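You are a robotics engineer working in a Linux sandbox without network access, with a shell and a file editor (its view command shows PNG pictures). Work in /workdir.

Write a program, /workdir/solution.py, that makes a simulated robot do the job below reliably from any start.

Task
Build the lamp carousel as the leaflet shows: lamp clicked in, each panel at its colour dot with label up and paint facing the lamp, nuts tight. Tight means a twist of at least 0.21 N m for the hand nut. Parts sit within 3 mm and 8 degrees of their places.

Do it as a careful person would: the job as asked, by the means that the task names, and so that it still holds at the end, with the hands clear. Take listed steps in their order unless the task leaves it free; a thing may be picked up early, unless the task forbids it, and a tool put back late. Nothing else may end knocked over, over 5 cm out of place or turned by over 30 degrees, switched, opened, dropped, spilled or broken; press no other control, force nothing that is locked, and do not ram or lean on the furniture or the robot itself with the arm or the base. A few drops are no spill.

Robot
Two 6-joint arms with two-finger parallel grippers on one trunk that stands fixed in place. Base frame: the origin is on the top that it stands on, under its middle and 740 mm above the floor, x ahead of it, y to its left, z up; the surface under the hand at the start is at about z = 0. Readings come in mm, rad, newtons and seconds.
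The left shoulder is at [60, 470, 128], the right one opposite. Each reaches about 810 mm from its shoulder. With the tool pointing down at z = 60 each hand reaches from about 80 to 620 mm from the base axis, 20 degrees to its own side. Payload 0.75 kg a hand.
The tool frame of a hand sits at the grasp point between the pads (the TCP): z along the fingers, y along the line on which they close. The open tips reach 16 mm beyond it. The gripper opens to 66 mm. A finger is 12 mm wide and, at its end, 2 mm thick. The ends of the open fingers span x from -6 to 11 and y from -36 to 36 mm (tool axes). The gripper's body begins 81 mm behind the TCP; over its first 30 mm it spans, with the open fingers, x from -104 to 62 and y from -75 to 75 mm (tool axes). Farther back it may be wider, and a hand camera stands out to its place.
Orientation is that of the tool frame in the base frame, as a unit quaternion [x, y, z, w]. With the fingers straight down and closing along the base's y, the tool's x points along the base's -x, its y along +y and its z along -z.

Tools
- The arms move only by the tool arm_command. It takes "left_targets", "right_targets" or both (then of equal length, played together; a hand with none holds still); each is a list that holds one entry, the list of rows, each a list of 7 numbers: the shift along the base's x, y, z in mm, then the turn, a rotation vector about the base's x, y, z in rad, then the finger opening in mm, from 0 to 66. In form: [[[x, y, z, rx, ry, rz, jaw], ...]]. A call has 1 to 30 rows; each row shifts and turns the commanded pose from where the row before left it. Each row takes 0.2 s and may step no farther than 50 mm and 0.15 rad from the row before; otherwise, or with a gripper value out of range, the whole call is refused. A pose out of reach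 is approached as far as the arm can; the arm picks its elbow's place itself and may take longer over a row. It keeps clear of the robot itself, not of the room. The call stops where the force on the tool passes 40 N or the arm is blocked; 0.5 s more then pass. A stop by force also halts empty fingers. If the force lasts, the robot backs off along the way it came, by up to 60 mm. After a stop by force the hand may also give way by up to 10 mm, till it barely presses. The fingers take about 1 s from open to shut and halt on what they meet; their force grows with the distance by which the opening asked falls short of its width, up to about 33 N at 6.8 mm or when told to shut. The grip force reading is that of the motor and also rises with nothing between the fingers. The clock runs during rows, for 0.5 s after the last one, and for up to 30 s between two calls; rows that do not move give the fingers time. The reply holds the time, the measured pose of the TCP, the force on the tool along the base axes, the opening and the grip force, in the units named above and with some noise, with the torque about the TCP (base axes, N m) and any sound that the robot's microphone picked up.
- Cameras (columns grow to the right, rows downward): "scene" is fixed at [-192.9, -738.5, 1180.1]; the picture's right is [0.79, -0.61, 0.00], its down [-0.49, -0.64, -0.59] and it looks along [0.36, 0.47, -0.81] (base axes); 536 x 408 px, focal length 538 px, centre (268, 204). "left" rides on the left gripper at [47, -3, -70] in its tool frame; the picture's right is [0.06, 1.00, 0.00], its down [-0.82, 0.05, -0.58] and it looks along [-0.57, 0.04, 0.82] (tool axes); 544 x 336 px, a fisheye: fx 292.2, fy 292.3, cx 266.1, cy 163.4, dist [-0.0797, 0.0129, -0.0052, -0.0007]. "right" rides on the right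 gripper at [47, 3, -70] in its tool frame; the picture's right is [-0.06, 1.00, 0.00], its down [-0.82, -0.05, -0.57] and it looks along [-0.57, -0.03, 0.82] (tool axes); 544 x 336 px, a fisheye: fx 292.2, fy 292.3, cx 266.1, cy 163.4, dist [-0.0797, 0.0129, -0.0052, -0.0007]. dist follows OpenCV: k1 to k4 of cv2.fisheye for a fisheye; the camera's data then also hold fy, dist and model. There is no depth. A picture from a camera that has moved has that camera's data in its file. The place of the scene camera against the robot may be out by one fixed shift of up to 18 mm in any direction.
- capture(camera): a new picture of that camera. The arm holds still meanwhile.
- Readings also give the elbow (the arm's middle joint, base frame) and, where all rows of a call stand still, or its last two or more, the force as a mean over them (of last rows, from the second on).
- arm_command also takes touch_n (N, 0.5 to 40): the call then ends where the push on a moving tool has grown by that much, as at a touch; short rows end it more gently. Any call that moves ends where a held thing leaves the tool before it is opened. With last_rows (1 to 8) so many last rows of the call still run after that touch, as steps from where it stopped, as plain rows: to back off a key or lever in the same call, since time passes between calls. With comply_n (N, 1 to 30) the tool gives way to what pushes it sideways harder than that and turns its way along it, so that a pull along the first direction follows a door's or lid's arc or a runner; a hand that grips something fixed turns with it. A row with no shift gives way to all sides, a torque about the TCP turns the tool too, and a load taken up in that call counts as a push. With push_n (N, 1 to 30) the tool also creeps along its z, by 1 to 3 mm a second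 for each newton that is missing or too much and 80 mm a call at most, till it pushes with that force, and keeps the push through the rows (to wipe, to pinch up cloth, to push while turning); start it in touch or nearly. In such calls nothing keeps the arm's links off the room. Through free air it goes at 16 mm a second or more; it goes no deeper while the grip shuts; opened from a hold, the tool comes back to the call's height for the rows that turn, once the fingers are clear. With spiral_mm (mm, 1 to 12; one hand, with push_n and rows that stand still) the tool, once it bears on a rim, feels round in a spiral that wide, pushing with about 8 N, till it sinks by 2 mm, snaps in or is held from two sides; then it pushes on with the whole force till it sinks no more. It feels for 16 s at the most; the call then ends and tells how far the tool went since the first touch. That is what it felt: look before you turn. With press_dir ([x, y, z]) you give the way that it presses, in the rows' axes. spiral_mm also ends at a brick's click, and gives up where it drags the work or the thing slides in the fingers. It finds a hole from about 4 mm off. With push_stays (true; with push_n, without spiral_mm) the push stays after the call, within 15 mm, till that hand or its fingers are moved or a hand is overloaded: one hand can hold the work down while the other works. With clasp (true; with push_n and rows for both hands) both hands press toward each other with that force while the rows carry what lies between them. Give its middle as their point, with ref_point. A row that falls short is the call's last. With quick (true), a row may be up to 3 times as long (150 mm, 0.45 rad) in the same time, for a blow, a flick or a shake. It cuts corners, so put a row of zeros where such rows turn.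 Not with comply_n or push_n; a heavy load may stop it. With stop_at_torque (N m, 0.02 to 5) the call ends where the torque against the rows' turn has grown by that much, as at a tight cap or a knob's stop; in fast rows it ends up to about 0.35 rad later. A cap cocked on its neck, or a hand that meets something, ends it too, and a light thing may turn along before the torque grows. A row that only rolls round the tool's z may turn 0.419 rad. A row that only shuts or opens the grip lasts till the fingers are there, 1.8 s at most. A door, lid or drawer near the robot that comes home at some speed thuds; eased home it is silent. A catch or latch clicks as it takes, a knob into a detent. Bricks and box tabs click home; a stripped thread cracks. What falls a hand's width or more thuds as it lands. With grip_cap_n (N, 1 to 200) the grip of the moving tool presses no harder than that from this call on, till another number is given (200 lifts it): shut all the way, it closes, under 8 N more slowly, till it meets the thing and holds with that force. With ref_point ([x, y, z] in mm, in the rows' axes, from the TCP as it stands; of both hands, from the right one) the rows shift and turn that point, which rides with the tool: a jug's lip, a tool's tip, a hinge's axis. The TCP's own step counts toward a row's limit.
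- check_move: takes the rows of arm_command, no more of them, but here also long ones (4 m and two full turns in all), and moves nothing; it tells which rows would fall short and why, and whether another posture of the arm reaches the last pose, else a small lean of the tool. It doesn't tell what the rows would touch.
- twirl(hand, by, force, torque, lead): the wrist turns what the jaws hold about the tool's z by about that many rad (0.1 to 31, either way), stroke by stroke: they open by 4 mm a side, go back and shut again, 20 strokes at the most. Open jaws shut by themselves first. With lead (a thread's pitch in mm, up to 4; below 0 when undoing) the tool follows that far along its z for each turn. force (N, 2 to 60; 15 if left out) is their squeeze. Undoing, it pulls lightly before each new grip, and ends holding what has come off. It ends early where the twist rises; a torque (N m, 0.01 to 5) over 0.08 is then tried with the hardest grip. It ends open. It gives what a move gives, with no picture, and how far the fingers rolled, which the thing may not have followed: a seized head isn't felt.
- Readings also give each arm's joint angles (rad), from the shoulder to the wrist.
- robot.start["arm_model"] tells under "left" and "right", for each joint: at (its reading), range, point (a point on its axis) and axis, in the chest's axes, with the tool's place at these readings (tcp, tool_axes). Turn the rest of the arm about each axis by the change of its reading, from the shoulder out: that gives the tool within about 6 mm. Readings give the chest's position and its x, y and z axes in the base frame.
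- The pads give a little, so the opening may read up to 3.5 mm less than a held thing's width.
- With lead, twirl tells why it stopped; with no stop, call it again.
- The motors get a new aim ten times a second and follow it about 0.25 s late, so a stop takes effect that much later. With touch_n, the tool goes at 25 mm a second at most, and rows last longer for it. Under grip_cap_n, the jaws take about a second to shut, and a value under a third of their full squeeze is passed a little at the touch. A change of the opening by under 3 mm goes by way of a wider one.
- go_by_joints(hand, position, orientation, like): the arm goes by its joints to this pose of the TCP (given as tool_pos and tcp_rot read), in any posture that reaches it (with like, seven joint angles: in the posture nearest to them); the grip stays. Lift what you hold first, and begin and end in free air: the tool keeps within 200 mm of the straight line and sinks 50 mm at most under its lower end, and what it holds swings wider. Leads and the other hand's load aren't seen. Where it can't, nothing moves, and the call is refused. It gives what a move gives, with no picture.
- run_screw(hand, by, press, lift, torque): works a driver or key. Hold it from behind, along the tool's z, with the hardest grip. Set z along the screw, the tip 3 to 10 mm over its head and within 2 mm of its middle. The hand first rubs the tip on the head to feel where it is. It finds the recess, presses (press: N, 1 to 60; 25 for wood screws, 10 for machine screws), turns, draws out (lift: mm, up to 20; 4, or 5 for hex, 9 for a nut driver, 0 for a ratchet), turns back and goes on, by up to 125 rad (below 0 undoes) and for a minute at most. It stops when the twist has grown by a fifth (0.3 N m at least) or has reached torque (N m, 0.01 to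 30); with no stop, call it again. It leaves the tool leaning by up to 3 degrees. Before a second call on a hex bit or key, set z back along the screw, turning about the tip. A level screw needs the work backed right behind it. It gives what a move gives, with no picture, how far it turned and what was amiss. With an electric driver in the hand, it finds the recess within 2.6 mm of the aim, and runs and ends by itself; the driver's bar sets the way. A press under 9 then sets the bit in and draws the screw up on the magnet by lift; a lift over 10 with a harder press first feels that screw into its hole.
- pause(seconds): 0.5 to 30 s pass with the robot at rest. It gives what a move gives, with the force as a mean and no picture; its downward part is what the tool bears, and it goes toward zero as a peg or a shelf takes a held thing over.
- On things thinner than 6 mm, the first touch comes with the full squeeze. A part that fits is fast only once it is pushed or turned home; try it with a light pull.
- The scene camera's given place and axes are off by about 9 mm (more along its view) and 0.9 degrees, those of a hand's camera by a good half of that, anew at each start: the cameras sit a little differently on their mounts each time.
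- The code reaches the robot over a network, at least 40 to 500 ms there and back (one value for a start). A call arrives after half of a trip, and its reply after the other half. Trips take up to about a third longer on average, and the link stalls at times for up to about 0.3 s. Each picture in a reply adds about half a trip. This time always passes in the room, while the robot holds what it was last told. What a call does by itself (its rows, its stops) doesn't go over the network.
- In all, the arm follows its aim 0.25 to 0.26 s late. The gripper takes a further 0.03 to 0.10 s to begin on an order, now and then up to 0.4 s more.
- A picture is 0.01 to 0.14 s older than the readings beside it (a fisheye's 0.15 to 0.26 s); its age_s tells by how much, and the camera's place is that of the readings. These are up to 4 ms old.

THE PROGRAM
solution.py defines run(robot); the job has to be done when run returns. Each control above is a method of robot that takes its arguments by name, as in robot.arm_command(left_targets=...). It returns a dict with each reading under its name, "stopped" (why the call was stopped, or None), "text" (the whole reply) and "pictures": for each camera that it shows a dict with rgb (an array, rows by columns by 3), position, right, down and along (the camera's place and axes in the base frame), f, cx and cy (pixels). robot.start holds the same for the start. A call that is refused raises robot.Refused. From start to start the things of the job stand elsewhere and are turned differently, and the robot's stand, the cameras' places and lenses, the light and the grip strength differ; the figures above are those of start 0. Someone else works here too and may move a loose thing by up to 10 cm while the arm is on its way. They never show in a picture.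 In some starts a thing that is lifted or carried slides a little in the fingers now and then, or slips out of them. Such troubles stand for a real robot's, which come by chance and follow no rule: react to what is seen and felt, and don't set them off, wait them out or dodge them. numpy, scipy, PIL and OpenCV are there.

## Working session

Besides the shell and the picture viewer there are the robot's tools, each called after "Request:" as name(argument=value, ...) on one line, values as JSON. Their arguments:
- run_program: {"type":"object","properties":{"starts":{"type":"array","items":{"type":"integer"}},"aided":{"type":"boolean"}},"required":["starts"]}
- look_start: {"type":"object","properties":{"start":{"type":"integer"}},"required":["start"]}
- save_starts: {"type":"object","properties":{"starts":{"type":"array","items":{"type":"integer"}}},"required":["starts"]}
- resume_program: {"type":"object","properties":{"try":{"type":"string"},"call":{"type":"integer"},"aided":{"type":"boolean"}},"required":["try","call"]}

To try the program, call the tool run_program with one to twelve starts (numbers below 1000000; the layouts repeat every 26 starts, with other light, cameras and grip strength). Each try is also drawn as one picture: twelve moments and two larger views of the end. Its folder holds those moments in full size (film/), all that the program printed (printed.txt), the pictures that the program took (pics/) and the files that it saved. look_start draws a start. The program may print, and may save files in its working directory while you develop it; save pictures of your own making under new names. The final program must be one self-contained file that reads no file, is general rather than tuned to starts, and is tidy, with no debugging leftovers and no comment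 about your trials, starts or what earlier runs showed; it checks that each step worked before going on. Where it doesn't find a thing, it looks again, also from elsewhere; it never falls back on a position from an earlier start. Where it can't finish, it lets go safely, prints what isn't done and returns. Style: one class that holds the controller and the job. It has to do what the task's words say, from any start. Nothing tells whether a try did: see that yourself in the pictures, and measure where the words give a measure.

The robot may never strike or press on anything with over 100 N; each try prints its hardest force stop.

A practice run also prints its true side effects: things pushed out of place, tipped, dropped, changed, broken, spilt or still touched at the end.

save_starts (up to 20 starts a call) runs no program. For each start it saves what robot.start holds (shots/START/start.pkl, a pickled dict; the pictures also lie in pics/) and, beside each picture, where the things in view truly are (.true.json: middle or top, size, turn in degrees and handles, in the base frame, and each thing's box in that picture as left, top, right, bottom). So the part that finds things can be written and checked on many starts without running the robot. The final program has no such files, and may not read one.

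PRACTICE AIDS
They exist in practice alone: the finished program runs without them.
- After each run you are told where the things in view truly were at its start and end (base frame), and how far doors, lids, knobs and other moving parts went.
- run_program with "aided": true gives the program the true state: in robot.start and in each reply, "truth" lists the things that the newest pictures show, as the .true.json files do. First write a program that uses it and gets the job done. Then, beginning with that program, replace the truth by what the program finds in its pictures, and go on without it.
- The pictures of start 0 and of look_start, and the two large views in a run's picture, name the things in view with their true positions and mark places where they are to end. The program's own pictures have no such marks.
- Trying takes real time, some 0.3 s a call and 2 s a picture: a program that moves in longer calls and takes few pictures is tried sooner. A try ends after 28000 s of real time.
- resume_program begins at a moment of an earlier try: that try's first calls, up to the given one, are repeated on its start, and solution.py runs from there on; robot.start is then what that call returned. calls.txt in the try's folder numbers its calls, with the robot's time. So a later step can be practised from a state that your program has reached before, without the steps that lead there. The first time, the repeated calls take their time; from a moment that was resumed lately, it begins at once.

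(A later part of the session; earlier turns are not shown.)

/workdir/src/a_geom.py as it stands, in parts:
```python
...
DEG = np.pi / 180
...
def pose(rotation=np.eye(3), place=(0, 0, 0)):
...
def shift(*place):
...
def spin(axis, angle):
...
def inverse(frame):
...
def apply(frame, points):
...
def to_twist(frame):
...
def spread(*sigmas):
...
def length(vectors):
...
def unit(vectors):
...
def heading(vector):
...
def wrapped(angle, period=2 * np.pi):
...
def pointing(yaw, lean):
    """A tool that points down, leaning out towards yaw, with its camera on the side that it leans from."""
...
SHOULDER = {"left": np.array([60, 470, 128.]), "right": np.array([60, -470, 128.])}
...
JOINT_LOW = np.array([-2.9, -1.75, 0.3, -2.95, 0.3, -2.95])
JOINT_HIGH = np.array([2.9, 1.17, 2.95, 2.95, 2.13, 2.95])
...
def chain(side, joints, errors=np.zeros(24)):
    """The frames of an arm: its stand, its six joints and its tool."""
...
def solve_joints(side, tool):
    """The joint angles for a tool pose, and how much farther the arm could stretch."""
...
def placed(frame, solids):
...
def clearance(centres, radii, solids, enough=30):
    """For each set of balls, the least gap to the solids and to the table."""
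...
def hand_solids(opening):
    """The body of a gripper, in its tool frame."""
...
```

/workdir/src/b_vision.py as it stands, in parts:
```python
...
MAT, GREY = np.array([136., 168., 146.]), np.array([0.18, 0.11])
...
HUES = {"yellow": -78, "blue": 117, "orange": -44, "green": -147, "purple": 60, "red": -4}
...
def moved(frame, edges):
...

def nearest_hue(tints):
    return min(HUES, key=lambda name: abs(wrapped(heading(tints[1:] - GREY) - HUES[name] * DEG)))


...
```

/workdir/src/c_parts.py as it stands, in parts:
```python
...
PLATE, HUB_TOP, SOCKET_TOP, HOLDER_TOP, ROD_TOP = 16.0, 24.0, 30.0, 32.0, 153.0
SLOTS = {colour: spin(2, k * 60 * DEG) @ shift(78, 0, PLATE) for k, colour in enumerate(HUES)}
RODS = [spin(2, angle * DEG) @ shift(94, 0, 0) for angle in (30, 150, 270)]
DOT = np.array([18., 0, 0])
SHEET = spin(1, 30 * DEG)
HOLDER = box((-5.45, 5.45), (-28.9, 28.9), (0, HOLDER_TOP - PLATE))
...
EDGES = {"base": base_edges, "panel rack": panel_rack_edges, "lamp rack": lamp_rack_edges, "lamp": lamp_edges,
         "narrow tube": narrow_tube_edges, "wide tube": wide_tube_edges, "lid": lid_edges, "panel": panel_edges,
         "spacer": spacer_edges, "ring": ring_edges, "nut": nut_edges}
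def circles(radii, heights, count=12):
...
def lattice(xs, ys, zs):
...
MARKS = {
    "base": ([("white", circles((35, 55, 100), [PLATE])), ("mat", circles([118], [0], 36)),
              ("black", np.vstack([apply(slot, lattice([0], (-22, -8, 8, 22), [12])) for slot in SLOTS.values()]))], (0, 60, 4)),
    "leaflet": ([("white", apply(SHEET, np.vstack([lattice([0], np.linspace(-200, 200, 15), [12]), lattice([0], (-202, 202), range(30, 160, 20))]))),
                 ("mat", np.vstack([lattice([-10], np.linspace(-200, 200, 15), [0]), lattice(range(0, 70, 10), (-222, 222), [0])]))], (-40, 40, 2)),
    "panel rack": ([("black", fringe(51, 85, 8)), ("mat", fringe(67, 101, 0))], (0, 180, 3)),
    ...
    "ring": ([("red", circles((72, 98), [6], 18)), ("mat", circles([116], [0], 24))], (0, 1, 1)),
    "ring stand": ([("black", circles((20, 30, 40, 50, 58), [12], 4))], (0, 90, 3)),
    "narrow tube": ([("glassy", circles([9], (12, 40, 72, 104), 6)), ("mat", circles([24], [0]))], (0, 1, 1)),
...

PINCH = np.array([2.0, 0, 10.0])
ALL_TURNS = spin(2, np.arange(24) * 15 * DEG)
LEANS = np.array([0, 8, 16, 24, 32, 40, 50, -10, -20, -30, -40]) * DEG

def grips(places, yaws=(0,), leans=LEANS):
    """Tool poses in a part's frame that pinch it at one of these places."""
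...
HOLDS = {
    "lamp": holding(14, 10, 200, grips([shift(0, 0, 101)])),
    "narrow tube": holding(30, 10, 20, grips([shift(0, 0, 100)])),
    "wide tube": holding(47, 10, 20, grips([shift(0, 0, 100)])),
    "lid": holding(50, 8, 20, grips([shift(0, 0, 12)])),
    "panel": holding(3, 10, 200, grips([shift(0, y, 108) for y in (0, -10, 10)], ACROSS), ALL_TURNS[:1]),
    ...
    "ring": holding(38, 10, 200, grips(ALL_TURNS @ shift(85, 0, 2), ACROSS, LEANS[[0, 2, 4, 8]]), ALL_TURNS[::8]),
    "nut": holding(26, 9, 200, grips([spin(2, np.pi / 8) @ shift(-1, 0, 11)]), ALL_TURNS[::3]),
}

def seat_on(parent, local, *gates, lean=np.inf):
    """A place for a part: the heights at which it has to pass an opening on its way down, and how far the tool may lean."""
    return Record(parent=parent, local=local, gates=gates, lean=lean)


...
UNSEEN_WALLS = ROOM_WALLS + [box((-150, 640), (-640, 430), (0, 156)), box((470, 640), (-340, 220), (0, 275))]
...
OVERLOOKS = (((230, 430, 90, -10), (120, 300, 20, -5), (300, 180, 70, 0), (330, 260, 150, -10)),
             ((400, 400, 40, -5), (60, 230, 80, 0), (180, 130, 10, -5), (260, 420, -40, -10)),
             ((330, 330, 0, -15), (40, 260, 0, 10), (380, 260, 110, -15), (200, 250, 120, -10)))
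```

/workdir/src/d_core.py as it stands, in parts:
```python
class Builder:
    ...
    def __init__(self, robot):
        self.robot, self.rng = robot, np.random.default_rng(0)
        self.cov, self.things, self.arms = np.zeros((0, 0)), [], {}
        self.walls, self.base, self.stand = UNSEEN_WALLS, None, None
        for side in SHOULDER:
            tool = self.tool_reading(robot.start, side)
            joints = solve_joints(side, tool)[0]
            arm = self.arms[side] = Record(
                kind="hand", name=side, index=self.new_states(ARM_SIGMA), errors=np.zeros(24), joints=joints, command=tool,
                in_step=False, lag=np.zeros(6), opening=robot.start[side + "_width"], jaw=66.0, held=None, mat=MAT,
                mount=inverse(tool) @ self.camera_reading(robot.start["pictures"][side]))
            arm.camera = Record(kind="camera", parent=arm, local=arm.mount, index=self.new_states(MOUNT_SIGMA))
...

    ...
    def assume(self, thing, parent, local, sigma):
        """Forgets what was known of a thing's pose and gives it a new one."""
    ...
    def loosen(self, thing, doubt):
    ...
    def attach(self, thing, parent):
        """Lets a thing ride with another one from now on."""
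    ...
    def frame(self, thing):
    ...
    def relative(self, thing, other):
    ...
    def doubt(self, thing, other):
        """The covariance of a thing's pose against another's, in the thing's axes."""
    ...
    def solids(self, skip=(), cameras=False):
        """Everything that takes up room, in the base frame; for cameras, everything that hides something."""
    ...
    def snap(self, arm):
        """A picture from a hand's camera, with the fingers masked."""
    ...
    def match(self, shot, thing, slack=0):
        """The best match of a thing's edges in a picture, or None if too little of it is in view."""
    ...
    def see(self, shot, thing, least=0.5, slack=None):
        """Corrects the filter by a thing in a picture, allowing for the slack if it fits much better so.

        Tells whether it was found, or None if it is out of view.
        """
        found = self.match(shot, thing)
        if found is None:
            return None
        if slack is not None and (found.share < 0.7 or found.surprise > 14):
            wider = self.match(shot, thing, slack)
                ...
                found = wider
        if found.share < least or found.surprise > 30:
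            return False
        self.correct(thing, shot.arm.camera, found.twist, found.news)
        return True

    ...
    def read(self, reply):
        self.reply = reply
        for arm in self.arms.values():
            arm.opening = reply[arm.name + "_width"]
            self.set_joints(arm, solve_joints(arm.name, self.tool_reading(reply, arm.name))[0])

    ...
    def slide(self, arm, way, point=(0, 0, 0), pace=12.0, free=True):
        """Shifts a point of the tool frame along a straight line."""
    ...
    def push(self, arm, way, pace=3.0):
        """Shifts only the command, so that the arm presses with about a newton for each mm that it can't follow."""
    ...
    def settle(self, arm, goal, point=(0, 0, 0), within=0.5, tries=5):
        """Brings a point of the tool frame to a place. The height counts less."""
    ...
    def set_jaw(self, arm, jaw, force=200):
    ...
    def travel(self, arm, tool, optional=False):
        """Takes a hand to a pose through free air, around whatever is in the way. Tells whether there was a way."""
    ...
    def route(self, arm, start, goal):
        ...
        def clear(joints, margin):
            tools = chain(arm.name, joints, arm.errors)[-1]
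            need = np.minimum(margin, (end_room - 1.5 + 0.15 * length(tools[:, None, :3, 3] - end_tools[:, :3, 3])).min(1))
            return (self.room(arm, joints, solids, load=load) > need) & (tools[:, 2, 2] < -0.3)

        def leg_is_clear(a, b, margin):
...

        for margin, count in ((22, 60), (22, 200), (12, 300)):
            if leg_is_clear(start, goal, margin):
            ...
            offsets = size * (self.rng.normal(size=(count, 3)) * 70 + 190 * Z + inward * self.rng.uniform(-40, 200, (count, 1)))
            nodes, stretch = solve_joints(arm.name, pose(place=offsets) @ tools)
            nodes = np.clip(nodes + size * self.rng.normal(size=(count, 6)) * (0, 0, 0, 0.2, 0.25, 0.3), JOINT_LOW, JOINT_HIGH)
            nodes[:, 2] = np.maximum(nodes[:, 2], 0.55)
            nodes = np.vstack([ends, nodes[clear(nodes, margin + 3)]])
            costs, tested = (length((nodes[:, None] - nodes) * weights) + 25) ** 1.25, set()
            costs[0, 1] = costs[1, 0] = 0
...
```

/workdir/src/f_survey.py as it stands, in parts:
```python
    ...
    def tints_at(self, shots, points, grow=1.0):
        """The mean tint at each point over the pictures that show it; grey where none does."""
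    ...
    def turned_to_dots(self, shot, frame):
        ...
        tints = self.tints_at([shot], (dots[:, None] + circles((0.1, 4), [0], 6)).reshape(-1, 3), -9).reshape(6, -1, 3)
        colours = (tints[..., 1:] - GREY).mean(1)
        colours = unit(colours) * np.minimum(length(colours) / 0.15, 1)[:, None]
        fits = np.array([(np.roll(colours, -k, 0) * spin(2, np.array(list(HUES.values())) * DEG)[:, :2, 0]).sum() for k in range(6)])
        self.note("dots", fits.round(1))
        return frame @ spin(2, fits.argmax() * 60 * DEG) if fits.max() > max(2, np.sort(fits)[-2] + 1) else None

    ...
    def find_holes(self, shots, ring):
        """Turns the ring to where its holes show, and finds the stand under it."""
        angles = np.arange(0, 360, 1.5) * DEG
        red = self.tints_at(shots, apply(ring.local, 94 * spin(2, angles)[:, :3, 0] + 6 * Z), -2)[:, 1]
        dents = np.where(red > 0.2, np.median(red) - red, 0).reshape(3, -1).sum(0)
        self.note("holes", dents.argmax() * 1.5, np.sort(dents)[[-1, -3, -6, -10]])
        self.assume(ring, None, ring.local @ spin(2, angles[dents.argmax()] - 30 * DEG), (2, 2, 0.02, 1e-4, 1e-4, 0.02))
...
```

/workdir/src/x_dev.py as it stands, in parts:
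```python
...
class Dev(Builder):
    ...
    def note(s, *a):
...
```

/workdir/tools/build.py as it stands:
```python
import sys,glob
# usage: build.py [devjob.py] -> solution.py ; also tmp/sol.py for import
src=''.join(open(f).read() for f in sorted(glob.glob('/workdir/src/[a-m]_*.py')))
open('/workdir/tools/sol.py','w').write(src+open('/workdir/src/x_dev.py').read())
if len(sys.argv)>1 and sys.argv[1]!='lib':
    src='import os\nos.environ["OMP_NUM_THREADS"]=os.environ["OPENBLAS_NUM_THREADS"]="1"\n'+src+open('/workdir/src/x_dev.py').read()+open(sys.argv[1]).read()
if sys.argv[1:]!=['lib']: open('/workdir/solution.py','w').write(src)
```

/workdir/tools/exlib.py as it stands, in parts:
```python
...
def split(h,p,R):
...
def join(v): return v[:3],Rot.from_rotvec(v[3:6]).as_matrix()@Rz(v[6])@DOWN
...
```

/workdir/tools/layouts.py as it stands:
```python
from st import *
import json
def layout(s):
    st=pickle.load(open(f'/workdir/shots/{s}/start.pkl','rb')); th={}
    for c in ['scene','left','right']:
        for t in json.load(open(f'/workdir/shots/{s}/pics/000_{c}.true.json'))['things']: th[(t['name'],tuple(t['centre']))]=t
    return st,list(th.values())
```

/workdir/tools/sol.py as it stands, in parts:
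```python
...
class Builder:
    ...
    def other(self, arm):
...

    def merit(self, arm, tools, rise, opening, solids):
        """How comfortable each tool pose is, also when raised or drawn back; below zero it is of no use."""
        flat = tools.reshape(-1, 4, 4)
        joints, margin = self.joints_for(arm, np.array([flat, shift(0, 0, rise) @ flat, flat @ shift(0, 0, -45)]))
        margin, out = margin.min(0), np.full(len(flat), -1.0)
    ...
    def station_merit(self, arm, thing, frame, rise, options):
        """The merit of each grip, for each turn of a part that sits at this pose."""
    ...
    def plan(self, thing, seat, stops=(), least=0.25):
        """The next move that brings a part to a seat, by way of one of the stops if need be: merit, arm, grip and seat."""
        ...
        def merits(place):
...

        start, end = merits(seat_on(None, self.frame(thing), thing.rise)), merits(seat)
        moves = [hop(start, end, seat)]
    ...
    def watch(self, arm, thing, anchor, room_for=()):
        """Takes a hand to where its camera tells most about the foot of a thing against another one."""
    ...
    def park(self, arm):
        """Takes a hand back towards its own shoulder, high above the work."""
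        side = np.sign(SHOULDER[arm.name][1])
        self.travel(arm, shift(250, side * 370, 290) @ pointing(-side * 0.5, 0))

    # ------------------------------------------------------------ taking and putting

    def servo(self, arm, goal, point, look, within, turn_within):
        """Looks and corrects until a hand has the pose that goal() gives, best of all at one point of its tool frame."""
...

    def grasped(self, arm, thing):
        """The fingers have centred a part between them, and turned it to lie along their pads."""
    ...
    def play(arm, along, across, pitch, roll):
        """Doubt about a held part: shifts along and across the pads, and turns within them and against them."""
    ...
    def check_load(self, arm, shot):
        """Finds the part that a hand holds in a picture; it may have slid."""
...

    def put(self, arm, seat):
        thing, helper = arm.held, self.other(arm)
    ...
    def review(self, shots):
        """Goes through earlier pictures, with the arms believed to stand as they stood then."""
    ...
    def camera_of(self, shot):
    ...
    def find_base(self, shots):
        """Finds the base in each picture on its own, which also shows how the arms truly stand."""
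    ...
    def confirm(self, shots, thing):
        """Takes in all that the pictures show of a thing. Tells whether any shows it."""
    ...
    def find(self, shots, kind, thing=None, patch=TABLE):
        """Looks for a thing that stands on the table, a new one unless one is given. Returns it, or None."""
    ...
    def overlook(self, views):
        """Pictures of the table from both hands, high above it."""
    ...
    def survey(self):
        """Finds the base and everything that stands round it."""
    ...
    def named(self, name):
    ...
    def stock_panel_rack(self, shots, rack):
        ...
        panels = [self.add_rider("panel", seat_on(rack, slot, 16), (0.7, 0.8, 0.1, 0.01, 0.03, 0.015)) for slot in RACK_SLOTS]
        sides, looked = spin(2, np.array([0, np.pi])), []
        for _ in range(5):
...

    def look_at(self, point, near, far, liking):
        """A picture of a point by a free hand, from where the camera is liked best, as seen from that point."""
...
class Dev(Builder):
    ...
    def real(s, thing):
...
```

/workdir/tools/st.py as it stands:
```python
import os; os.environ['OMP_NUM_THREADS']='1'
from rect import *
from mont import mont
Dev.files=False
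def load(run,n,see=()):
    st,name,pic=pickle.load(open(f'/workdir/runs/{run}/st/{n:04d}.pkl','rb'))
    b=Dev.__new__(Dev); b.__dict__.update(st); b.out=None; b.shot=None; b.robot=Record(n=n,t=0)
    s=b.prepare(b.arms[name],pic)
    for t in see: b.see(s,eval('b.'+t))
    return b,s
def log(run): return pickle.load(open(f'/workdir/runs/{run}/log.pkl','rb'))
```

```bash
cd /workdir; cat > tools/ed.py <<'E'
A,B,C,D,E_,F,G,XD=['/workdir/src/'+f for f in 'a_geom.py b_vision.py c_parts.py d_core.py e_hands.py f_survey.py g_job.py x_dev.py'.split()]
def sub(path,a,b,n=1):
    s=open(path).read(); assert s.count(a)==n,(path,a,s.count(a)); open(path,'w').write(s.replace(a,b))
def between(path,a,b,new):
    s=open(path).read(); assert s.count(a)==1,(path,a,s.count(a)); i=s.index(a); j=s.index(b,i) if b else len(s); open(path,'w').write(s[:i]+new+s[j:])
E
PYTHONPATH=tools python3 - <<'E'
from ed import *
between(F,'        colours = (tints[..., 1:] - GREY).mean(1)','        self.note("dots"','''        colours, hues = (tints[..., 1:] - GREY).mean(1), np.array(list(HUES.values())) * DEG
        fits = np.array([np.exp(-(wrapped(heading(colours) - np.roll(hues, k)) / 0.45) ** 2) @ np.minimum(length(colours) / 0.15, 1)
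                         for k in range(6)])
''')
sub(F,'fits.max() > max(2, np.sort(fits)[-2] + 1)','fits.max() > np.sort(fits)[-2] + 1.3')
between(F,'        angles = np.arange(0, 360, 1.5) * DEG','        self.note("holes"','''        angles, dents = np.arange(0, 360, 1.5) * DEG, 0
        for shot in shots:
            tints = self.tints_at([shot], apply(ring.local, 94 * spin(2, angles)[:, :3, 0] + 6 * Z), -2)
            before, after = np.roll(tints, 4, 0), np.roll(tints, -4, 0)
            dent = np.minimum(length(tints - before), length(tints - after)) - length(before - after)
            dents += (np.clip(dent, 0, 0.4) * (np.minimum(before, after)[:, 1] > 0.7)).reshape(3, -1).sum(0)
        dents = dents + 0.7 * (np.roll(dents, 1) + np.roll(dents, -1))
''')
sub(C,'''([("black", circles((20, 30, 40, 50, 58), [12], 4))], (0, 90, 3))''','''([(tint, np.vstack(apply(ALL_TURNS[::6], lattice((35, 45, 55), (-aside, aside), [12])))) for tint, aside in (("black", 5), ("mat", 16))], (0, 90, 3))''')
E
python3 tools/build.py lib; (python3 tools/sv.py '017_start1*' v > tmp/f0.txt &  python3 tools/sv.py '017_start[25]*' v > tmp/f1.txt; wait); cat tmp/f0.txt tmp/f1.txt | grep -v "sees\|no view\|spot base" | sed 's/^\[0 0s cpu[0-9]*\] //' | awk '/^dots/{d=d" "substr($0,6);next} /^spot/{s=s" "$0;next} /^017/{print d; print s; d="";s=""} {print}' | sed 's/spot //g; s/\[[^]]*\. *\] -\?[0-9]\+//g; s/  */ /g' | cut -c1-420
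```

```text
Traceback (most recent call last):
  File "/workdir/tools/sv.py", line 3, in <module>
    from st import *
  File "/workdir/tools/st.py", line 2, in <module>
    from rect import *
  File "/workdir/tools/rect.py", line 1, in <module>
    from sol import *
  File "/workdir/tools/sol.py", line 596, in <module>
    "ring stand": ([(tint, np.vstack(apply(ALL_TURNS[::6], lattice((35, 45, 55), (-aside, aside), [12])))) for tint, aside in (("black", 5), ("mat", 16))], (0, 90, 3)),
                                           ^^^^^^^^^
NameError: name 'ALL_TURNS' is not defined
Traceback (most recent call last):
  File "/workdir/tools/sv.py", line 3, in <module>
    from st import *
  File "/workdir/tools/st.py", line 2, in <module>
    from rect import *
  File "/workdir/tools/rect.py", line 1, in <module>
    from sol import *
  File "/workdir/tools/sol.py", line 596, in <module>
    "ring stand": ([(tint, np.vstack(apply(ALL_TURNS[::6], lattice((35, 45, 55), (-aside, aside), [12])))) for tint, aside in (("black", 5), ("mat", 16))], (0, 90, 3)),
                                           ^^^^^^^^^
NameError: name 'ALL_TURNS' is not defined
```

```bash
cd /workdir; PYTHONPATH=tools python3 - <<'E'
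from ed import *
sub(C,'ALL_TURNS = spin(2, np.arange(24) * 15 * DEG)\n','')
sub(C,'SHEET = spin','ALL_TURNS = spin(2, np.arange(24) * 15 * DEG)\nSHEET = spin')
E
cat > tmp/sv.sh <<'E'
cd /workdir; python3 tools/build.py lib; (python3 tools/sv.py "$1" v > tmp/f0.txt &  python3 tools/sv.py "$2" v > tmp/f1.txt; wait); cat tmp/f0.txt tmp/f1.txt | grep -v "sees\|no view\|spot base" | sed 's/^\[0 0s cpu[0-9]*\] //' | awk '/^dots/{d=d" "substr($0,6);next} /^spot/{s=s" "$0;next} /^0[0-9][0-9]_/{print d; print s; d="";s=""} {print}' | sed 's/spot //g; s/\[[^]]*\. *\] -\?[0-9]\+//g; s/  */ /g; s/np.float64//g' | cut -c1-420
E
bash tmp/sv.sh '017_start1*' '017_start[25]*'
```

```text
holes 30.0 [8.24 5.18 0.89 0.26]
ends [(0.10902765841878075), (0.6178668170665149)]
paints [[0.0, 0.0, 0.25, 0.0, 0.0, 0.0], [0.77, 1.08, 0.64, 0.45, 0.73, 0.84]] ['orange', 'red', 'purple', 'blue', 'green', 'yellow'] [-46, -5, 59, 138, -147, -80]
 [2. 0.1 0.1 0.8 0. 0. ] [0.1 0. 0. 0.1 0.3 0. ] [4.7 0. 0.1 0.3 0.5 0. ] [4.1 0. 0.1 0.1 0.5 0. ] [0. 0. 0.1 0. 0. 0.1] [4.9 0. 0. 0.1 0.2 0. ] [2.5 0. 0. 0.1 0.1 0. ]
 leaflet 0.87 ring 0.82 ring stand 0.66 panel rack 0.68 lamp rack 0.72 wide tube 0.73 narrow tube 0.81 lid 0.8 nut 0.96 nut 0.95 nut 0.92 
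017_start1 ok cpu22 base 1/-0, leaflet[466. -94.]0, ring 1/-0, ring stand[466. 263.]45, panel rack[201. 277.]141, lamp rack[ 353. -278.]2, wide t 1, narrow 2, lid 3, nut?[ 86. -181.], nut 2/0, nut?[ 188. -332.], lamp 1, spacer 1, spacer 1, spacer 1, orange 3/0, red pa 4/0, purple 3/0, blue p 4/0, green 2/0, yellow 4/0
holes 30.0 [6.37 3.97 1.14 0.74]
ends [(0.6514056915864254), (0.11222952489116168)]
paints [[0.82, 0.74, 0.42, 0.63, 0.81, 0.78], [0.01, 0.03, 0.22, 0.17, 0.15, 0.21]] ['yellow', 'green', 'blue', 'purple', 'red', 'orange'] [-80, -149, 129, 60, -6, -40]
 [3. 0.3 0.4 0.3 0. 0. ] [0.1 0. 0. 0.1 0.1 0. ] [3.2 0. 0.1 0.4 0.1 0. ] [2.3 0. 0. 0.1 0.2 0. ] [3. 0. 0. 0.1 0.1 0. ] [4.8 0. 0.1 0.3 0.2 0. ] [1.8 0. 0. 0. 0. 0. ]
 leaflet 0.78 ring 0.9 ring stand 0.67 panel rack 0.69 lamp rack 0.73 wide tube 0.75 narrow tube 0.83 lid 0.78 nut 0.94 nut 0.92 nut 0.89 
017_start10 ok cpu42 base 4/-0, leaflet[490. -74.]0, ring 5/-1, ring stand[435. 280.]45, panel rack[175. 265.]22, lamp rack[ 409. -285.]-21, wide t 5, narrow 5, lid 5, nut?[ 56. -191.], nut?[ 49. -287.], nut 5/1, lamp 6, spacer 6, spacer 6, spacer 6, yellow 3/-0, green 5/-0, blue p 3/-0, purple 3/-0, red pa 3/-0, orange 4/-0
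holes 28.5 [5.72 3.5 0.56 0.08]
ends [(0.1229330831826645), (0.638742953450422)]
paints [[0.0, 0.0, 0.2, 0.21, 0.01, 0.01], [0.54, 0.71, 0.38, 0.59, 0.77, 0.92]] ['orange', 'red', 'purple', 'blue', 'green', 'yellow'] [-48, -6, 60, 134, -148, -80]
 [0.2 0. 0.5 0.1 0. 2.5] [0. 0. 0.1 0.6 0. 1.4] [3.9 0. 0.1 0.2 0. 0. ] [3.5 0. 0. 0.1 0.4 0. ] [0.4 0. 0. 0. 0. 0. ] [4.7 0. 0. 0.1 0.3 0. ] [0. 0. 0.1 0. 0. 2.3]
 leaflet 0.89 ring 0.86 ring stand 0.68 panel rack 0.76 lamp rack 0.75 wide tube 0.75 narrow tube 0.81 lid 0.77 nut 0.96 nut 0.95 nut 0.94 
017_start11 look_at cpu60 base 3/0, leaflet[422. -46.]-8, ring 3/0, ring stand[418. 351.]42, panel rack[193. 275.]174, lamp rack[ 295. -216.]15, wide t 4, narrow 4, lid 3, nut 4/1, nut?[ 139. -280.], nut?[ 77. -130.], lamp 3, spacer 3, spacer 3, spacer 4
holes 30.0 [6.49 4.09 0.57 0.08]
ends [(0.11107699968187623), (0.5988814473550335)]
paints [[0.11, 0.18, 0.2, 0.0, 0.0, 0.0], [0.71, 1.09, 0.66, 0.31, 0.48, 0.43]] ['orange', 'red', 'purple', 'blue', 'green', 'yellow'] [-47, -4, 60, 151, -147, -85]
 [3.7 0.5 0.7 0.3 0.2 0. ] [0.5 0. 0. 0.1 0.3 0. ] [4.1 0. 0.1 0.3 0. 0. ] [3.3 0. 0. 0.1 0.4 0. ] [1. 0. 0. 0.1 0. 0. ] [3.4 0. 0. 0.1 0.8 0. ] [1.6 0. 0. 0.2 0. 0. ]
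 leaflet 0.88 ring 0.85 ring stand 0.63 panel rack 0.68 lamp rack 0.71 wide tube 0.67 narrow tube 0.83 lid 0.76 nut 0.95 nut 0.92 nut 0.86 
017_start18 look_at cpu77 base 3/-1, leaflet[498. -82.]0, ring 9/-0, ring stand[480. 273.]48, panel rack[245. 276.]168, lamp rack[ 347. -265.]5, wide t 5, narrow 4, lid 7, nut?[ 206. -299.], nut 1/4, nut?[ 266. -261.], lamp 5, spacer 6, spacer 6, spacer 7
holes 33.0 [8.27 5.24 0.64 0.06]
ends [(0.10971183881464082), (0.6411396839615338)]
paints [[1.05, 0.79, 0.54, 0.65, 1.13, 0.95], [0.01, 0.02, 0.21, 0.11, 0.1, 0.19]] ['yellow', 'green', 'blue', 'purple', 'red', 'orange'] [-81, -148, 131, 60, -6, -46]
 [0.1 0.1 0.4 0. 0. 2.7] [0. 0. 0. 0. 0. 0.5] [0. 0.1 0.3 0.5 0. 3.7] [3.8 0. 0. 0.1 0.4 0. ] [0. 0. 0.1 0.2 0. 2. ] [3.7 0. 0. 0.2 0.2 0. ] [0. 0. 0.1 0. 0. 2.5]
 leaflet 0.86 ring 0.87 ring stand 0.67 panel rack 0.79 lamp rack 0.71 wide tube 0.59 narrow tube 0.57 lid 0.94 nut 0.96 nut 0.95 nut 0.86 
017_start19 ok cpu98 base 1/-0, leaflet[498. -94.]0, ring 1/0, ring stand[434. 270.]48, panel rack[183. 251.]-0, lamp rack[ 425. -265.]-1, wide t 3, narrow 2, lid 2, nut?[ 90. -92.], nut?[ 214. -276.], nut 2/2, lamp 2, spacer 3, spacer 3, spacer 3, yellow 3/-0, green 2/-0, blue p 3/-0, purple 3/-0, red pa 3/-0, orange 3/-0
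holes 18.0 [5.04 3.08 0.74 0.09]
ends [(0.10286043339506899), (0.6307304205192344)]
paints [[0.89, 0.75, 0.58, 0.68, 1.14, 0.93], [0.02, 0.01, 0.21, 0.13, 0.14, 0.16]] ['yellow', 'green', 'blue', 'purple', 'red', 'orange'] [-79, -149, 129, 60, -4, -44]
 [2.5 0.5 0.3 0.7 0.4 0. ] [0. 0. 0. 0. 0. 0.] [4.8 0. 0. 0.4 0.1 0. ] [4.5 0. 0. 0.2 0.3 0. ] [0.1 0. 0. 0. 0. 0. ] [5. 0. 0. 0.1 0.2 0. ] [2.9 0. 0. 0.1 0. 0. ]
 leaflet 0.81 ring 0.88 ring stand 0.68 panel rack 0.77 lamp rack 0.67 wide tube 0.78 narrow tube 0.87 lid 0.93 nut 0.96 nut 0.95 nut 0.89 
017_start2 ok cpu21 base 3/0, leaflet[494. -70.]0, ring 4/0, ring stand[413. 344.]33, panel rack[165. 267.]2, lamp rack[ 427. -279.]10, wide t 4, narrow 3, lid 2, nut 2/2, nut?[ 291. -354.], nut?[ 74. -310.], lamp 4, spacer 4, spacer 4, spacer 4, yellow 3/-0, green 3/-0, blue p 3/-0, purple 3/-0, red pa 2/-0, orange 2/-0
holes 28.5 [4.8 3.24 0.33 0.08]
ends [(0.10934682958640886), (0.6290511343205502)]
paints [[0.13, 0.18, 0.21, 0.21, 0.01, 0.03], [0.56, 0.73, 0.45, 0.48, 0.72, 0.95]] ['orange', 'red', 'purple', 'blue', 'green', 'yellow'] [-46, -5, 63, 134, -148, -81]
 [0. 0.3 0.5 0.2 0. 2.2] [2. 0. 0.1 0.3 0.2 0. ] [3.6 0. 0. 0.1 0.6 0. ] [1.5 0. 0. 0.1 0. 0. ] [4.4 0. 0. 0.1 0.2 0. ] [1.9 0. 0. 0.1 0. 0. ]
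 leaflet 0.69 ring 0.89 ring stand 0.61 panel rack 0.74 lamp rack 0.74 wide tube 0.8 narrow tube 0.72 lid 0.89 nut 0.96 nut 0.95 nut 0.95 
017_start23 ok cpu41 base 2/-0, leaflet[ 502. -122.]0, ring 4/0, ring stand[446. 313.]48, panel rack[203. 274.]175, lamp rack[ 370. -264.]4, wide t 2, narrow 1, lid 1, nut?[ 270. -277.], nut?[ 167. -296.], nut 2/4, lamp 2, spacer 2, spacer 2, spacer 2, orange 5/-0, red pa 5/-0, purple 5/-0, blue p 5/-0, green 2/-0, yellow 5/-0
holes 34.5 [7.83 5.69 0.45 0.27]
ends [(0.10974384284692826), (0.634974360651204)]
paints [[0.15, 0.15, 0.13, 0.0, 0.0, 0.01], [0.63, 0.99, 0.6, 0.3, 0.41, 0.47]] ['orange', 'red', 'purple', 'blue', 'green', 'yellow'] [-45, -3, 61, 151, -151, -84]
 [0. 0.2 0.6 0. 0. 2.8] [0.3 0. 0. 0. 0.1 0. ] [3. 0. 0.1 0.2 0. 0. ] [0.1 0. 0. 0.3 0. 2.8] [0. 0. 0.1 0.1 0. 0.6] [5. 0. 0. 0.1 0.2 0. ] [3. 0. 0. 0. 0.1 0. ]
 leaflet 0.87 ring 0.88 ring stand 0.65 panel rack 0.75 lamp rack 0.76 wide tube 0.79 narrow tube 0.8 lid 0.83 nut 0.96 nut 0.94 nut 0.87 
017_start5 look_at cpu59 base 4/-0, leaflet[498. -86.]2, ring 5/0, ring stand[436. 311.]51, panel rack[187. 225.]159, lamp rack[ 364. -284.]0, wide t 5, narrow 4, lid 5, nut 5/2, nut?[ 216. -226.], nut?[ 274. -334.], lamp 4, spacer 4, spacer 4, spacer 3
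```

```bash
cd /workdir; PYTHONPATH=tools python3 - <<'E'
from ed import *
# ---- panels' colours, shot by shot
between(F,'        sides, looked = spin(2','    def look_at(','''        sides, paints = spin(2, np.array([0, np.pi])), np.zeros((12, 2))
        for attempt in range(5):
            faces = np.vstack([self.frame(panel) @ sides for panel in panels])
            for shot in shots:
                tints = self.tints_at([shot], np.vstack(apply(faces, lattice([-1.5], (-12, 0, 12), (60, 72, 84)))), -0.5)
                for k, colours in enumerate(tints[:, 1:].reshape(12, -1, 2) - GREY):
                    colour = colours[np.argsort(length(colours))[-3]]
                    if unit(apply(inverse(faces[k]), self.camera_of(shot)[:3, 3]) - 72 * Z)[0] < -0.22 and length(colour) > length(paints[k]):
                        paints[k] = colour
            vivid = length(paints).reshape(6, 2)
            colours = [nearest_hue(paint) for paint in paints.reshape(6, 2, 2)[range(6), vivid.argmax(1)]]
            self.note("paints", vivid.T.round(2).tolist(), colours)
            if (vivid.max(1) > np.maximum(0.4, 1.5 * vivid.min(1))).all() and len(set(colours)) == 6:
                for panel, side, colour in zip(panels, sides[vivid.argmax(1)], colours):
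                    panel.name, panel.local, panel.seat.local = colour + " panel", panel.local @ side, panel.seat.local @ side
                return
            outward = -faces[(vivid.sum(0).argmax() + attempt // 2) % 2, :3, 0]
            shots = [self.look_at(apply(rack.local, 70 * Z), 220, 330, lambda eye: -length(unit(eye) - unit(outward + 1.1 * Z)))]
            self.confirm(shots, rack)
        raise RuntimeError("couldn't tell the panels apart")

''')
sub(B,'''def nearest_hue(tints):
    return min(HUES, key=lambda name: abs(wrapped(heading(tints[1:] - GREY) - HUES[name] * DEG)))''','''def nearest_hue(colour):
    return min(HUES, key=lambda name: abs(wrapped(heading(colour) - HUES[name] * DEG)))''')
# ---- core
sub(D,'''        self.reply = reply
        for arm in self.arms.values():
            arm.opening''','''        self.reply = reply
        self.clicked |= any(sound in str(reply.get("heard")) for sound in ("snap", "click"))
        for arm in self.arms.values():
            arm.opening''')
sub(D,'self.walls, self.base, self.stand = UNSEEN_WALLS, None, None','self.walls, self.base, self.stand, self.clicked = UNSEEN_WALLS, None, None, False')
sub(D,'''            need = np.minimum(margin, (end_room - 1.5 + 0.15 * length(tools[:, None, :3, 3] - end_tools[:, :3, 3])).min(1))
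''','''            away = length((tools[:, None, :3, 3] - end_tools[:, :3, 3]) * (1, 1, 0.25))
            need = np.minimum(margin, (end_room - 1.5 + margin / 130 * away).min(1))
''')
sub(D,'for margin, count in ((22, 60), (22, 200), (12, 300)):','''lifts = [shift(0, 0, up) @ tool @ shift(0, 0, -back) for tool in chain(arm.name, ends)[-1]
                 for up, back in ((30, 0), (70, 0), (120, 0), (170, 0), (0, 40), (0, 90))]
        for margin, count in ((22, 60), (22, 200), (12, 300), (6, 400)):''')
sub(D,'''            nodes[:, 2] = np.maximum(nodes[:, 2], 0.55)
''','''            nodes[:, 2] = np.maximum(nodes[:, 2], 0.55)
            nodes = np.vstack([nodes, np.clip(solve_joints(arm.name, np.array(lifts))[0], JOINT_LOW, JOINT_HIGH)])
''')
sub(D,'nodes, stretch = solve_joints(arm.name, pose(place=offsets) @ tools)','nodes = solve_joints(arm.name, pose(place=offsets) @ tools)[0]')
sub(D,'''        Tells whether it was found, or None if it is out of view.
        """
        found = self.match(shot, thing)
        if found is None:
            return None
''','''        Tells whether it was found, or None if too little of it is in view.
        """
        found = self.match(shot, thing)
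        if found is None:
            return None
''')
sub(D,'''        if found.share < least or found.surprise > 30:
            return False
''','''        if found.share < least or found.surprise > 30:
            return False if len(found.edges) > 25 else None
''')
sub(C,'grips([spin(2, np.pi / 8) @ shift(-1, 0, 11)])','grips([spin(2, np.pi / 8) @ shift(-1, 0, 11)], leans=np.array([0, 4, 8, 12, 16, 24, 32]) * DEG)')
sub(C,'''def seat_on(''','''# Where a part that has caught on its opening is tried next.
FEELERS = np.array([(0, 0), (0, 0), (0, 0), (0.8, 0), (-0.8, 0), (0, 0), (0, 1), (0, -1), (0, 0), (1.5, 1), (-1.5, -1), (1.5, -1), (-1.5, 1)])


def seat_on(''')
# ---- hands
sub(E_,'def merit(self, arm, tools, rise, opening, solids):','def merit(self, arm, tools, rise, opening, solids):')
sub(E_,'flat @ shift(0, 0, -45)]))','flat @ shift(0, 0, -35)]))')
sub(E_,'merits(seat_on(None, self.frame(thing), thing.rise))','merits(seat_on(None, self.frame(thing), thing.seat.gates[0] + 10))')
sub(E_,'''        self.travel(arm, shift(250, side * 370, 290) @ pointing(-side * 0.5, 0))
''','''        tool = shift(250, side * 370, 290) @ pointing(-side * 0.5, 0)
        if length(self.frame(arm)[:3, 3] - tool[:3, 3]) > 20:
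            self.travel(arm, tool)
''')
between(E_,'    def servo(','    def grasped(','''    def servo(self, arm, goal, point, look, near, turn_within):
        """Moves and looks until a hand is near the pose that goal() gives, best of all at one point of its tool frame."""
        for step in range(5):
            tool = goal()
            miss = length((apply(tool, point) - apply(self.frame(arm), point)) * (1, 1, 0.4))
            if miss > 20 or step < 3 and length(to_twist(inverse(self.frame(arm)) @ tool)[3:]) > turn_within:
                self.travel(arm, tool)
            elif step and miss < near:
                return
            self.settle(arm, apply(tool, point), point, near / 2, 2)
            look()

    def take(self, arm, thing, grip):
        hold = HOLDS[thing.kind]

        def look():
            shot = self.snap(arm)
            seen = [self.see(shot, each, 0.45, SHIFTED if each.parent is None else None) for each in (thing.parent, thing) if each]
            if not any(seen) or seen[0] is False:
                raise RuntimeError(f"the {thing.name} isn't where it was")

        self.set_jaw(arm, hold.opening)
        self.servo(arm, lambda: self.frame(thing) @ grip @ shift(0, 0, -HOVER), PINCH, look, 8, 1.5 * DEG)
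        for back, within in ((22, 3), (7, 2), (0, 0.8)):
            self.settle(arm, apply(self.frame(thing) @ grip, PINCH - back * Z), PINCH, within, 4)
        self.set_jaw(arm, 0, hold.force)
        if not self.feels(arm, thing):
            raise RuntimeError(f"the fingers missed the {thing.name}")
        self.grasped(arm, thing)
        self.settle(arm, apply(self.frame(arm), PINCH) + (thing.seat.gates[0] + 12) * Z, PINCH, 2, 2)
        self.check_load(arm, self.snap(arm))

    @staticmethod
    def feels(arm, thing):
        width = HOLDS[thing.kind].width
        return max(width - 5, 0.8) < arm.opening < width + 3

''')
between(E_,'    def put(self',None,'''    def look_over(self, arm, seat, lookers):
        """Finds a held part and what it is to go on in new pictures."""
        for looker in lookers:
            shot = self.snap(looker)
            if seat.parent is not None and self.see(shot, seat.parent, 0.45, SHIFTED) is False:
                raise RuntimeError(f"the {seat.parent.name} isn't where it was")
            self.check_load(arm, shot)

    def put(self, arm, seat):
        """Lets the part in a hand down into a seat while the other hand watches. Returns its pose there."""
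        thing, helper = arm.held, self.other(arm)
        merit = self.station_merit(arm, thing, self.frame(seat.parent) @ seat.local, seat.gates[0], inverse(thing.local)[None])
        local = seat.local @ HOLDS[thing.kind].turns[merit.argmax()]

        def goal(height):
            return self.frame(seat.parent) @ shift(0, 0, height) @ local @ inverse(thing.local)

        def aim(gate, views):
            for view in range(views):
                if view == 0 or np.linalg.eigvalsh(self.doubt(thing, seat.parent)[:2, :2])[-1] > 0.5 ** 2:
                    self.watch(helper, thing, seat.parent, placed(goal(0), hand_solids(arm.opening)))
                    self.look_over(arm, seat, [helper])
            self.servo(arm, lambda: goal(gate + 5), thing.local[:3, 3], lambda: self.look_over(arm, seat, (arm, helper)), 2.5, DEG)

        self.travel(arm, goal(seat.gates[0] + 13))
        self.look_over(arm, seat, [arm])
        if seat.parent is None:
            self.lower(arm, local, seat, 12, 0)
            return local
        for gate, end in zip(seat.gates, [height + 8 for height in seat.gates[1:]] + [0]):
            for attempt, feeler in enumerate(FEELERS):
                aim(gate, 2 if attempt == 0 else int(attempt % 3 == 2))
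                aimed = local @ shift(*feeler, 0)
                self.settle(arm, apply(self.frame(seat.parent) @ aimed, (gate + 3) * Z), thing.local[:3, 3], 0.45)
                if self.lower(arm, aimed, seat, gate, end) and (end or self.is_down(arm, aimed, seat)):
                    break
                self.loosen(thing, self.play(arm, 0.7, 0.2, 0.01, 0.003))
                self.slide(arm, (gate + 6 - self.height_over(thing, seat)) * Z, thing.local[:3, 3], free=False)
            else:
                raise RuntimeError(f"the {thing.name} doesn't go in")
        return local

    def height_over(self, thing, seat):
        return (inverse(seat.local) @ self.relative(thing, seat.parent))[2, 3]

    def lower(self, arm, local, seat, gate, end):
        """Lets a part down past a gate, in steps so short that it only leans where it catches. Tells whether it got down."""
        thing = arm.held
        for height in [level for level in (gate - 3, gate - 8, gate - 17, gate - 45, gate - 85) if level > end + 2] + [end]:
            lever = 0.7 * (gate - height) * Z
            point = apply(thing.local, lever)
            for _ in range(2):
                self.slide(arm, apply(self.frame(seat.parent) @ local, lever + height * Z) - apply(self.frame(arm), point), point, 6, False)
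                self.note("lower", height, to_twist(inverse(local) @ self.relative(thing, seat.parent)) * np.repeat([1, 1 / DEG], 3), self.reply[arm.name + "_contact_force"])
                if self.height_over(thing, seat) < height + (5 if height == gate - 3 else 3):
                    break
            else:
                return False
        return True

    def is_down(self, arm, local, seat):
        """Looks whether a part has truly gone down, and not just slid up in the fingers, and helps it on."""
        for _ in range(3):
            self.loosen(arm.held, self.play(arm, 0.7, 0.2, 0.005, 0.003))
            self.look_over(arm, seat, (arm, self.other(arm)))
            self.note("down?", to_twist(inverse(local) @ self.relative(arm.held, seat.parent)) * np.repeat([1, 1 / DEG], 3))
            if self.height_over(arm.held, seat) < 3:
                return True
            if not self.lower(arm, local, seat, 0, 0):
                break
        return False

    def release(self, arm, seat, local):
        thing = arm.held
        self.set_jaw(arm, min(HOLDS[thing.kind].opening, HOLDS[thing.kind].width + 10))
        arm.held, thing.seat = None, seat
        self.assume(thing, seat.parent, local, (0.6, 0.6, 0.6, 0.01, 0.02, 0.015) if seat.parent else (2, 2, 0.02, 1e-4, 1e-4, 0.03))
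        self.slide(arm, -35 * self.frame(arm)[:3, 2], PINCH)
''')
sub(C,'''PINCH = np.array([2.0, 0, 10.0])
''','''PINCH, HOVER = np.array([2.0, 0, 10.0]), 45
SHIFTED = spread(5, 5, 0.02, 1e-4, 1e-4, 0.05)
''')
E
cat > src/g_job.py <<'E'

    # ------------------------------------------------------------ the job

    def free_spots(self, thing):
        """Seats on the bare table that both arms reach best."""
        spots = lattice(range(60, 480, 35), range(-210, 220, 35), [0])
        room = clearance(spots[:, None] + np.outer((60, 110), Z), 0, self.solids((thing, self.left, self.right)), 60)
        spots = spots[(room > 55) & (clearance(spots[:, None] + 45 * Z, 0, self.solids((thing, self.left, self.right)), 60) > 44.9)]
        reach = np.maximum(*(length(spots - shoulder) for shoulder in SHOULDER.values()))
        return [seat_on(None, pose(place=spot), 0) for spot in spots[np.argsort(reach)[:24:2]]]

    def click_in(self, arm):
        for _ in range(4):
            if not self.clicked:
                self.push(arm, -3 * Z)
        if not self.clicked:
            raise RuntimeError("the lamp didn't click")

    def carry(self, thing, seat, stops):
        """One move of a part, to its seat or to a stop on the way there."""
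        if not any(arm.held is thing for arm in self.arms.values()):
            self.move = self.plan(thing, seat, stops)
            self.note("===", thing.name, self.move.arm.name, "merit", round(self.move.merit, 3), "lean", round(np.arccos(-self.move.grip[2, 2] * 0.99999) / DEG), "final" if self.move.seat is seat else "relay")
            if self.move.merit <= 0:
                raise RuntimeError(f"no grip brings the {thing.name} to its place")
            self.park(self.other(self.move.arm))
            self.take(self.move.arm, thing, self.move.grip)
        arm, self.clicked = self.move.arm, False
        if self.move.seat is seat and thing.kind == "nut":
            return self.screw_on(arm, seat)
        local = self.put(arm, self.move.seat)
        if self.move.seat is seat and thing.kind == "lamp":
            self.click_in(arm)
        self.release(arm, self.move.seat, local)
        self.inspect(thing, local, arm)

    def inspect(self, thing, local, arm):
        """Checks that a part has stayed where a hand let go of it."""
        verdicts = []
        for looker in (self.other(arm), arm) if thing.parent else (arm,):
            shot = self.snap(looker)
            self.see(shot, self.base)
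            verdicts.append(self.see(shot, thing, 0.4, spread(2, 2, 6, 0.03, 0.03, 0.03)))
            if verdicts[-1]:
                break
        miss = to_twist(inverse(local) @ thing.local)
        self.note("left", verdicts, miss * np.repeat([1, 1 / DEG], 3))
        self.real(thing)
        if thing.kind != "lamp" and (verdicts.count(False) == len(verdicts) or thing.parent and miss[2] > 4):
            thing.seat = seat_on(thing.parent, local, thing.seat.gates[0])
            raise RuntimeError(f"the {thing.name} hasn't stayed in place")

    def regroup(self, thing):
        """After a mishap: frees the hands, looks over the table and finds again whatever has moved."""
        for arm in self.arms.values():
            if arm.held and not self.feels(arm, arm.held):
                self.attach(arm.held, None)
                arm.held = None
            if arm.held is None and arm.jaw < 1:
                self.set_jaw(arm, max(arm.opening + 10, HOLDS[thing.kind].opening))
            if self.room(arm, arm.joints, self.solids((arm, arm.held))) < 15:
                self.slide(arm, 35 * (Z if arm.held else -self.frame(arm)[:3, 2]), PINCH, free=False)
        shots = []
        missing = [each for each in self.things if each.kind in MARKS and each.kind in EDGES and each.parent is None and each is not thing]
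        missing += [thing] * (thing.parent is None or thing.parent.kind != "hand")
        for views in OVERLOOKS:
            shots += self.overlook(views)
            missing = [each for each in missing if not self.find_again(shots, each)]
            if not any(each is thing or each is self.base for each in missing):
                return
        raise LookupError("lost sight of the " + ", ".join(each.name for each in missing))

    def find_again(self, shots, thing):
        verdicts = [self.see(shot, thing, 0.5) for shot in self.review(shots)]
        self.note("again", thing.name, verdicts)
        if verdicts.count(True) > verdicts.count(False) / 2 or thing.parent and False not in verdicts:
            return True
        if thing is self.base:
            return self.find_base(shots)
        return thing.kind in MARKS and self.find(shots, thing.kind, thing)

    def fit(self, thing, seat, stops=()):
        """Brings a part to its seat, going on from wherever a mishap leaves it."""
        trouble = None
        for _ in range(8):
            try:
                if trouble:
                    self.regroup(thing)
                trouble = None
                self.carry(thing, seat, [*stops, *(self.free_spots(thing) if thing.kind in STANDS_ALONE else ())])
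                if thing.seat is seat:
                    return
            except RuntimeError as mishap:
                self.note("MISHAP", mishap)
                print(f"Trying again: {mishap}.")
                trouble = mishap
        raise RuntimeError(f"gave up on the {thing.name}")

    def fit_alike(self, kind, seats, relay):
        """Brings like parts to their seats, the one that is hardest to reach first."""
        parts = self.named(kind)
        seats = sorted(seats, key=lambda seat: self.plan(parts[0], seat).merit)
        for k, seat in enumerate(seats):
            part = max(parts, key=lambda each: self.plan(each, seat, self.free_spots(each)[:4] * (not relay)).merit)
            parts = [each for each in parts if each is not part]
            self.fit(part, seat, seats[k + 1:] * relay)
            self.to_do.remove(kind)

    def build(self):
        """The steps of the leaflet, in its order."""
        self.survey()
        slots = {colour + " panel": seat_on(self.base, slot, HOLDER_TOP - PLATE) for colour, slot in SLOTS.items()}
        seats = {"lamp": seat_on(self.base, shift(0, 0, PLATE), SOCKET_TOP - PLATE),
                 "narrow tube": seat_on(self.base, shift(0, 0, PLATE), 126, SOCKET_TOP - PLATE),
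                 "wide tube": seat_on(self.base, shift(0, 0, PLATE), 126, HUB_TOP - PLATE),
                 "lid": seat_on(self.base, shift(0, 0, 123), 19), **slots}
        while self.to_do[0] in seats:
            name = self.to_do[0]
            self.fit(*self.named(name), seats[name], [slots[each] for each in self.to_do[1:] if each in slots and name in slots])
            self.to_do.remove(name)
        self.fit_alike("spacer", [seat_on(self.base, rod @ shift(0, 0, PLATE), ROD_TOP - PLATE) for rod in RODS], True)
        self.fit(*self.named("ring"), seat_on(self.base, shift(0, 0, 138), ROD_TOP - 138))
        self.to_do.remove("ring")
        self.fit_alike("nut", [seat_on(self.base, rod @ shift(0, 0, 144), ROD_TOP - 144, lean=7 * DEG) for rod in RODS], False)
E
cat >> src/c_parts.py <<'E'

STANDS_ALONE = ("narrow tube", "wide tube", "lid", "nut")
STEPS = ["lamp", "narrow tube", "wide tube", "lid", "blue panel", "yellow panel", "red panel", "orange panel", "green panel",
         "purple panel", *["spacer"] * 3, "ring", *["nut"] * 3]
E
sed -i 's/self.walls, self.base, self.stand, self.clicked = UNSEEN_WALLS, None, None, False/self.walls, self.base, self.stand, self.clicked, self.to_do = UNSEEN_WALLS, None, None, False, list(STEPS)/' src/d_core.py; python3 tools/build.py lib; python3 -c "
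import sys; sys.path.insert(0,'tools'); import sol"
```

```text
(no output)
```

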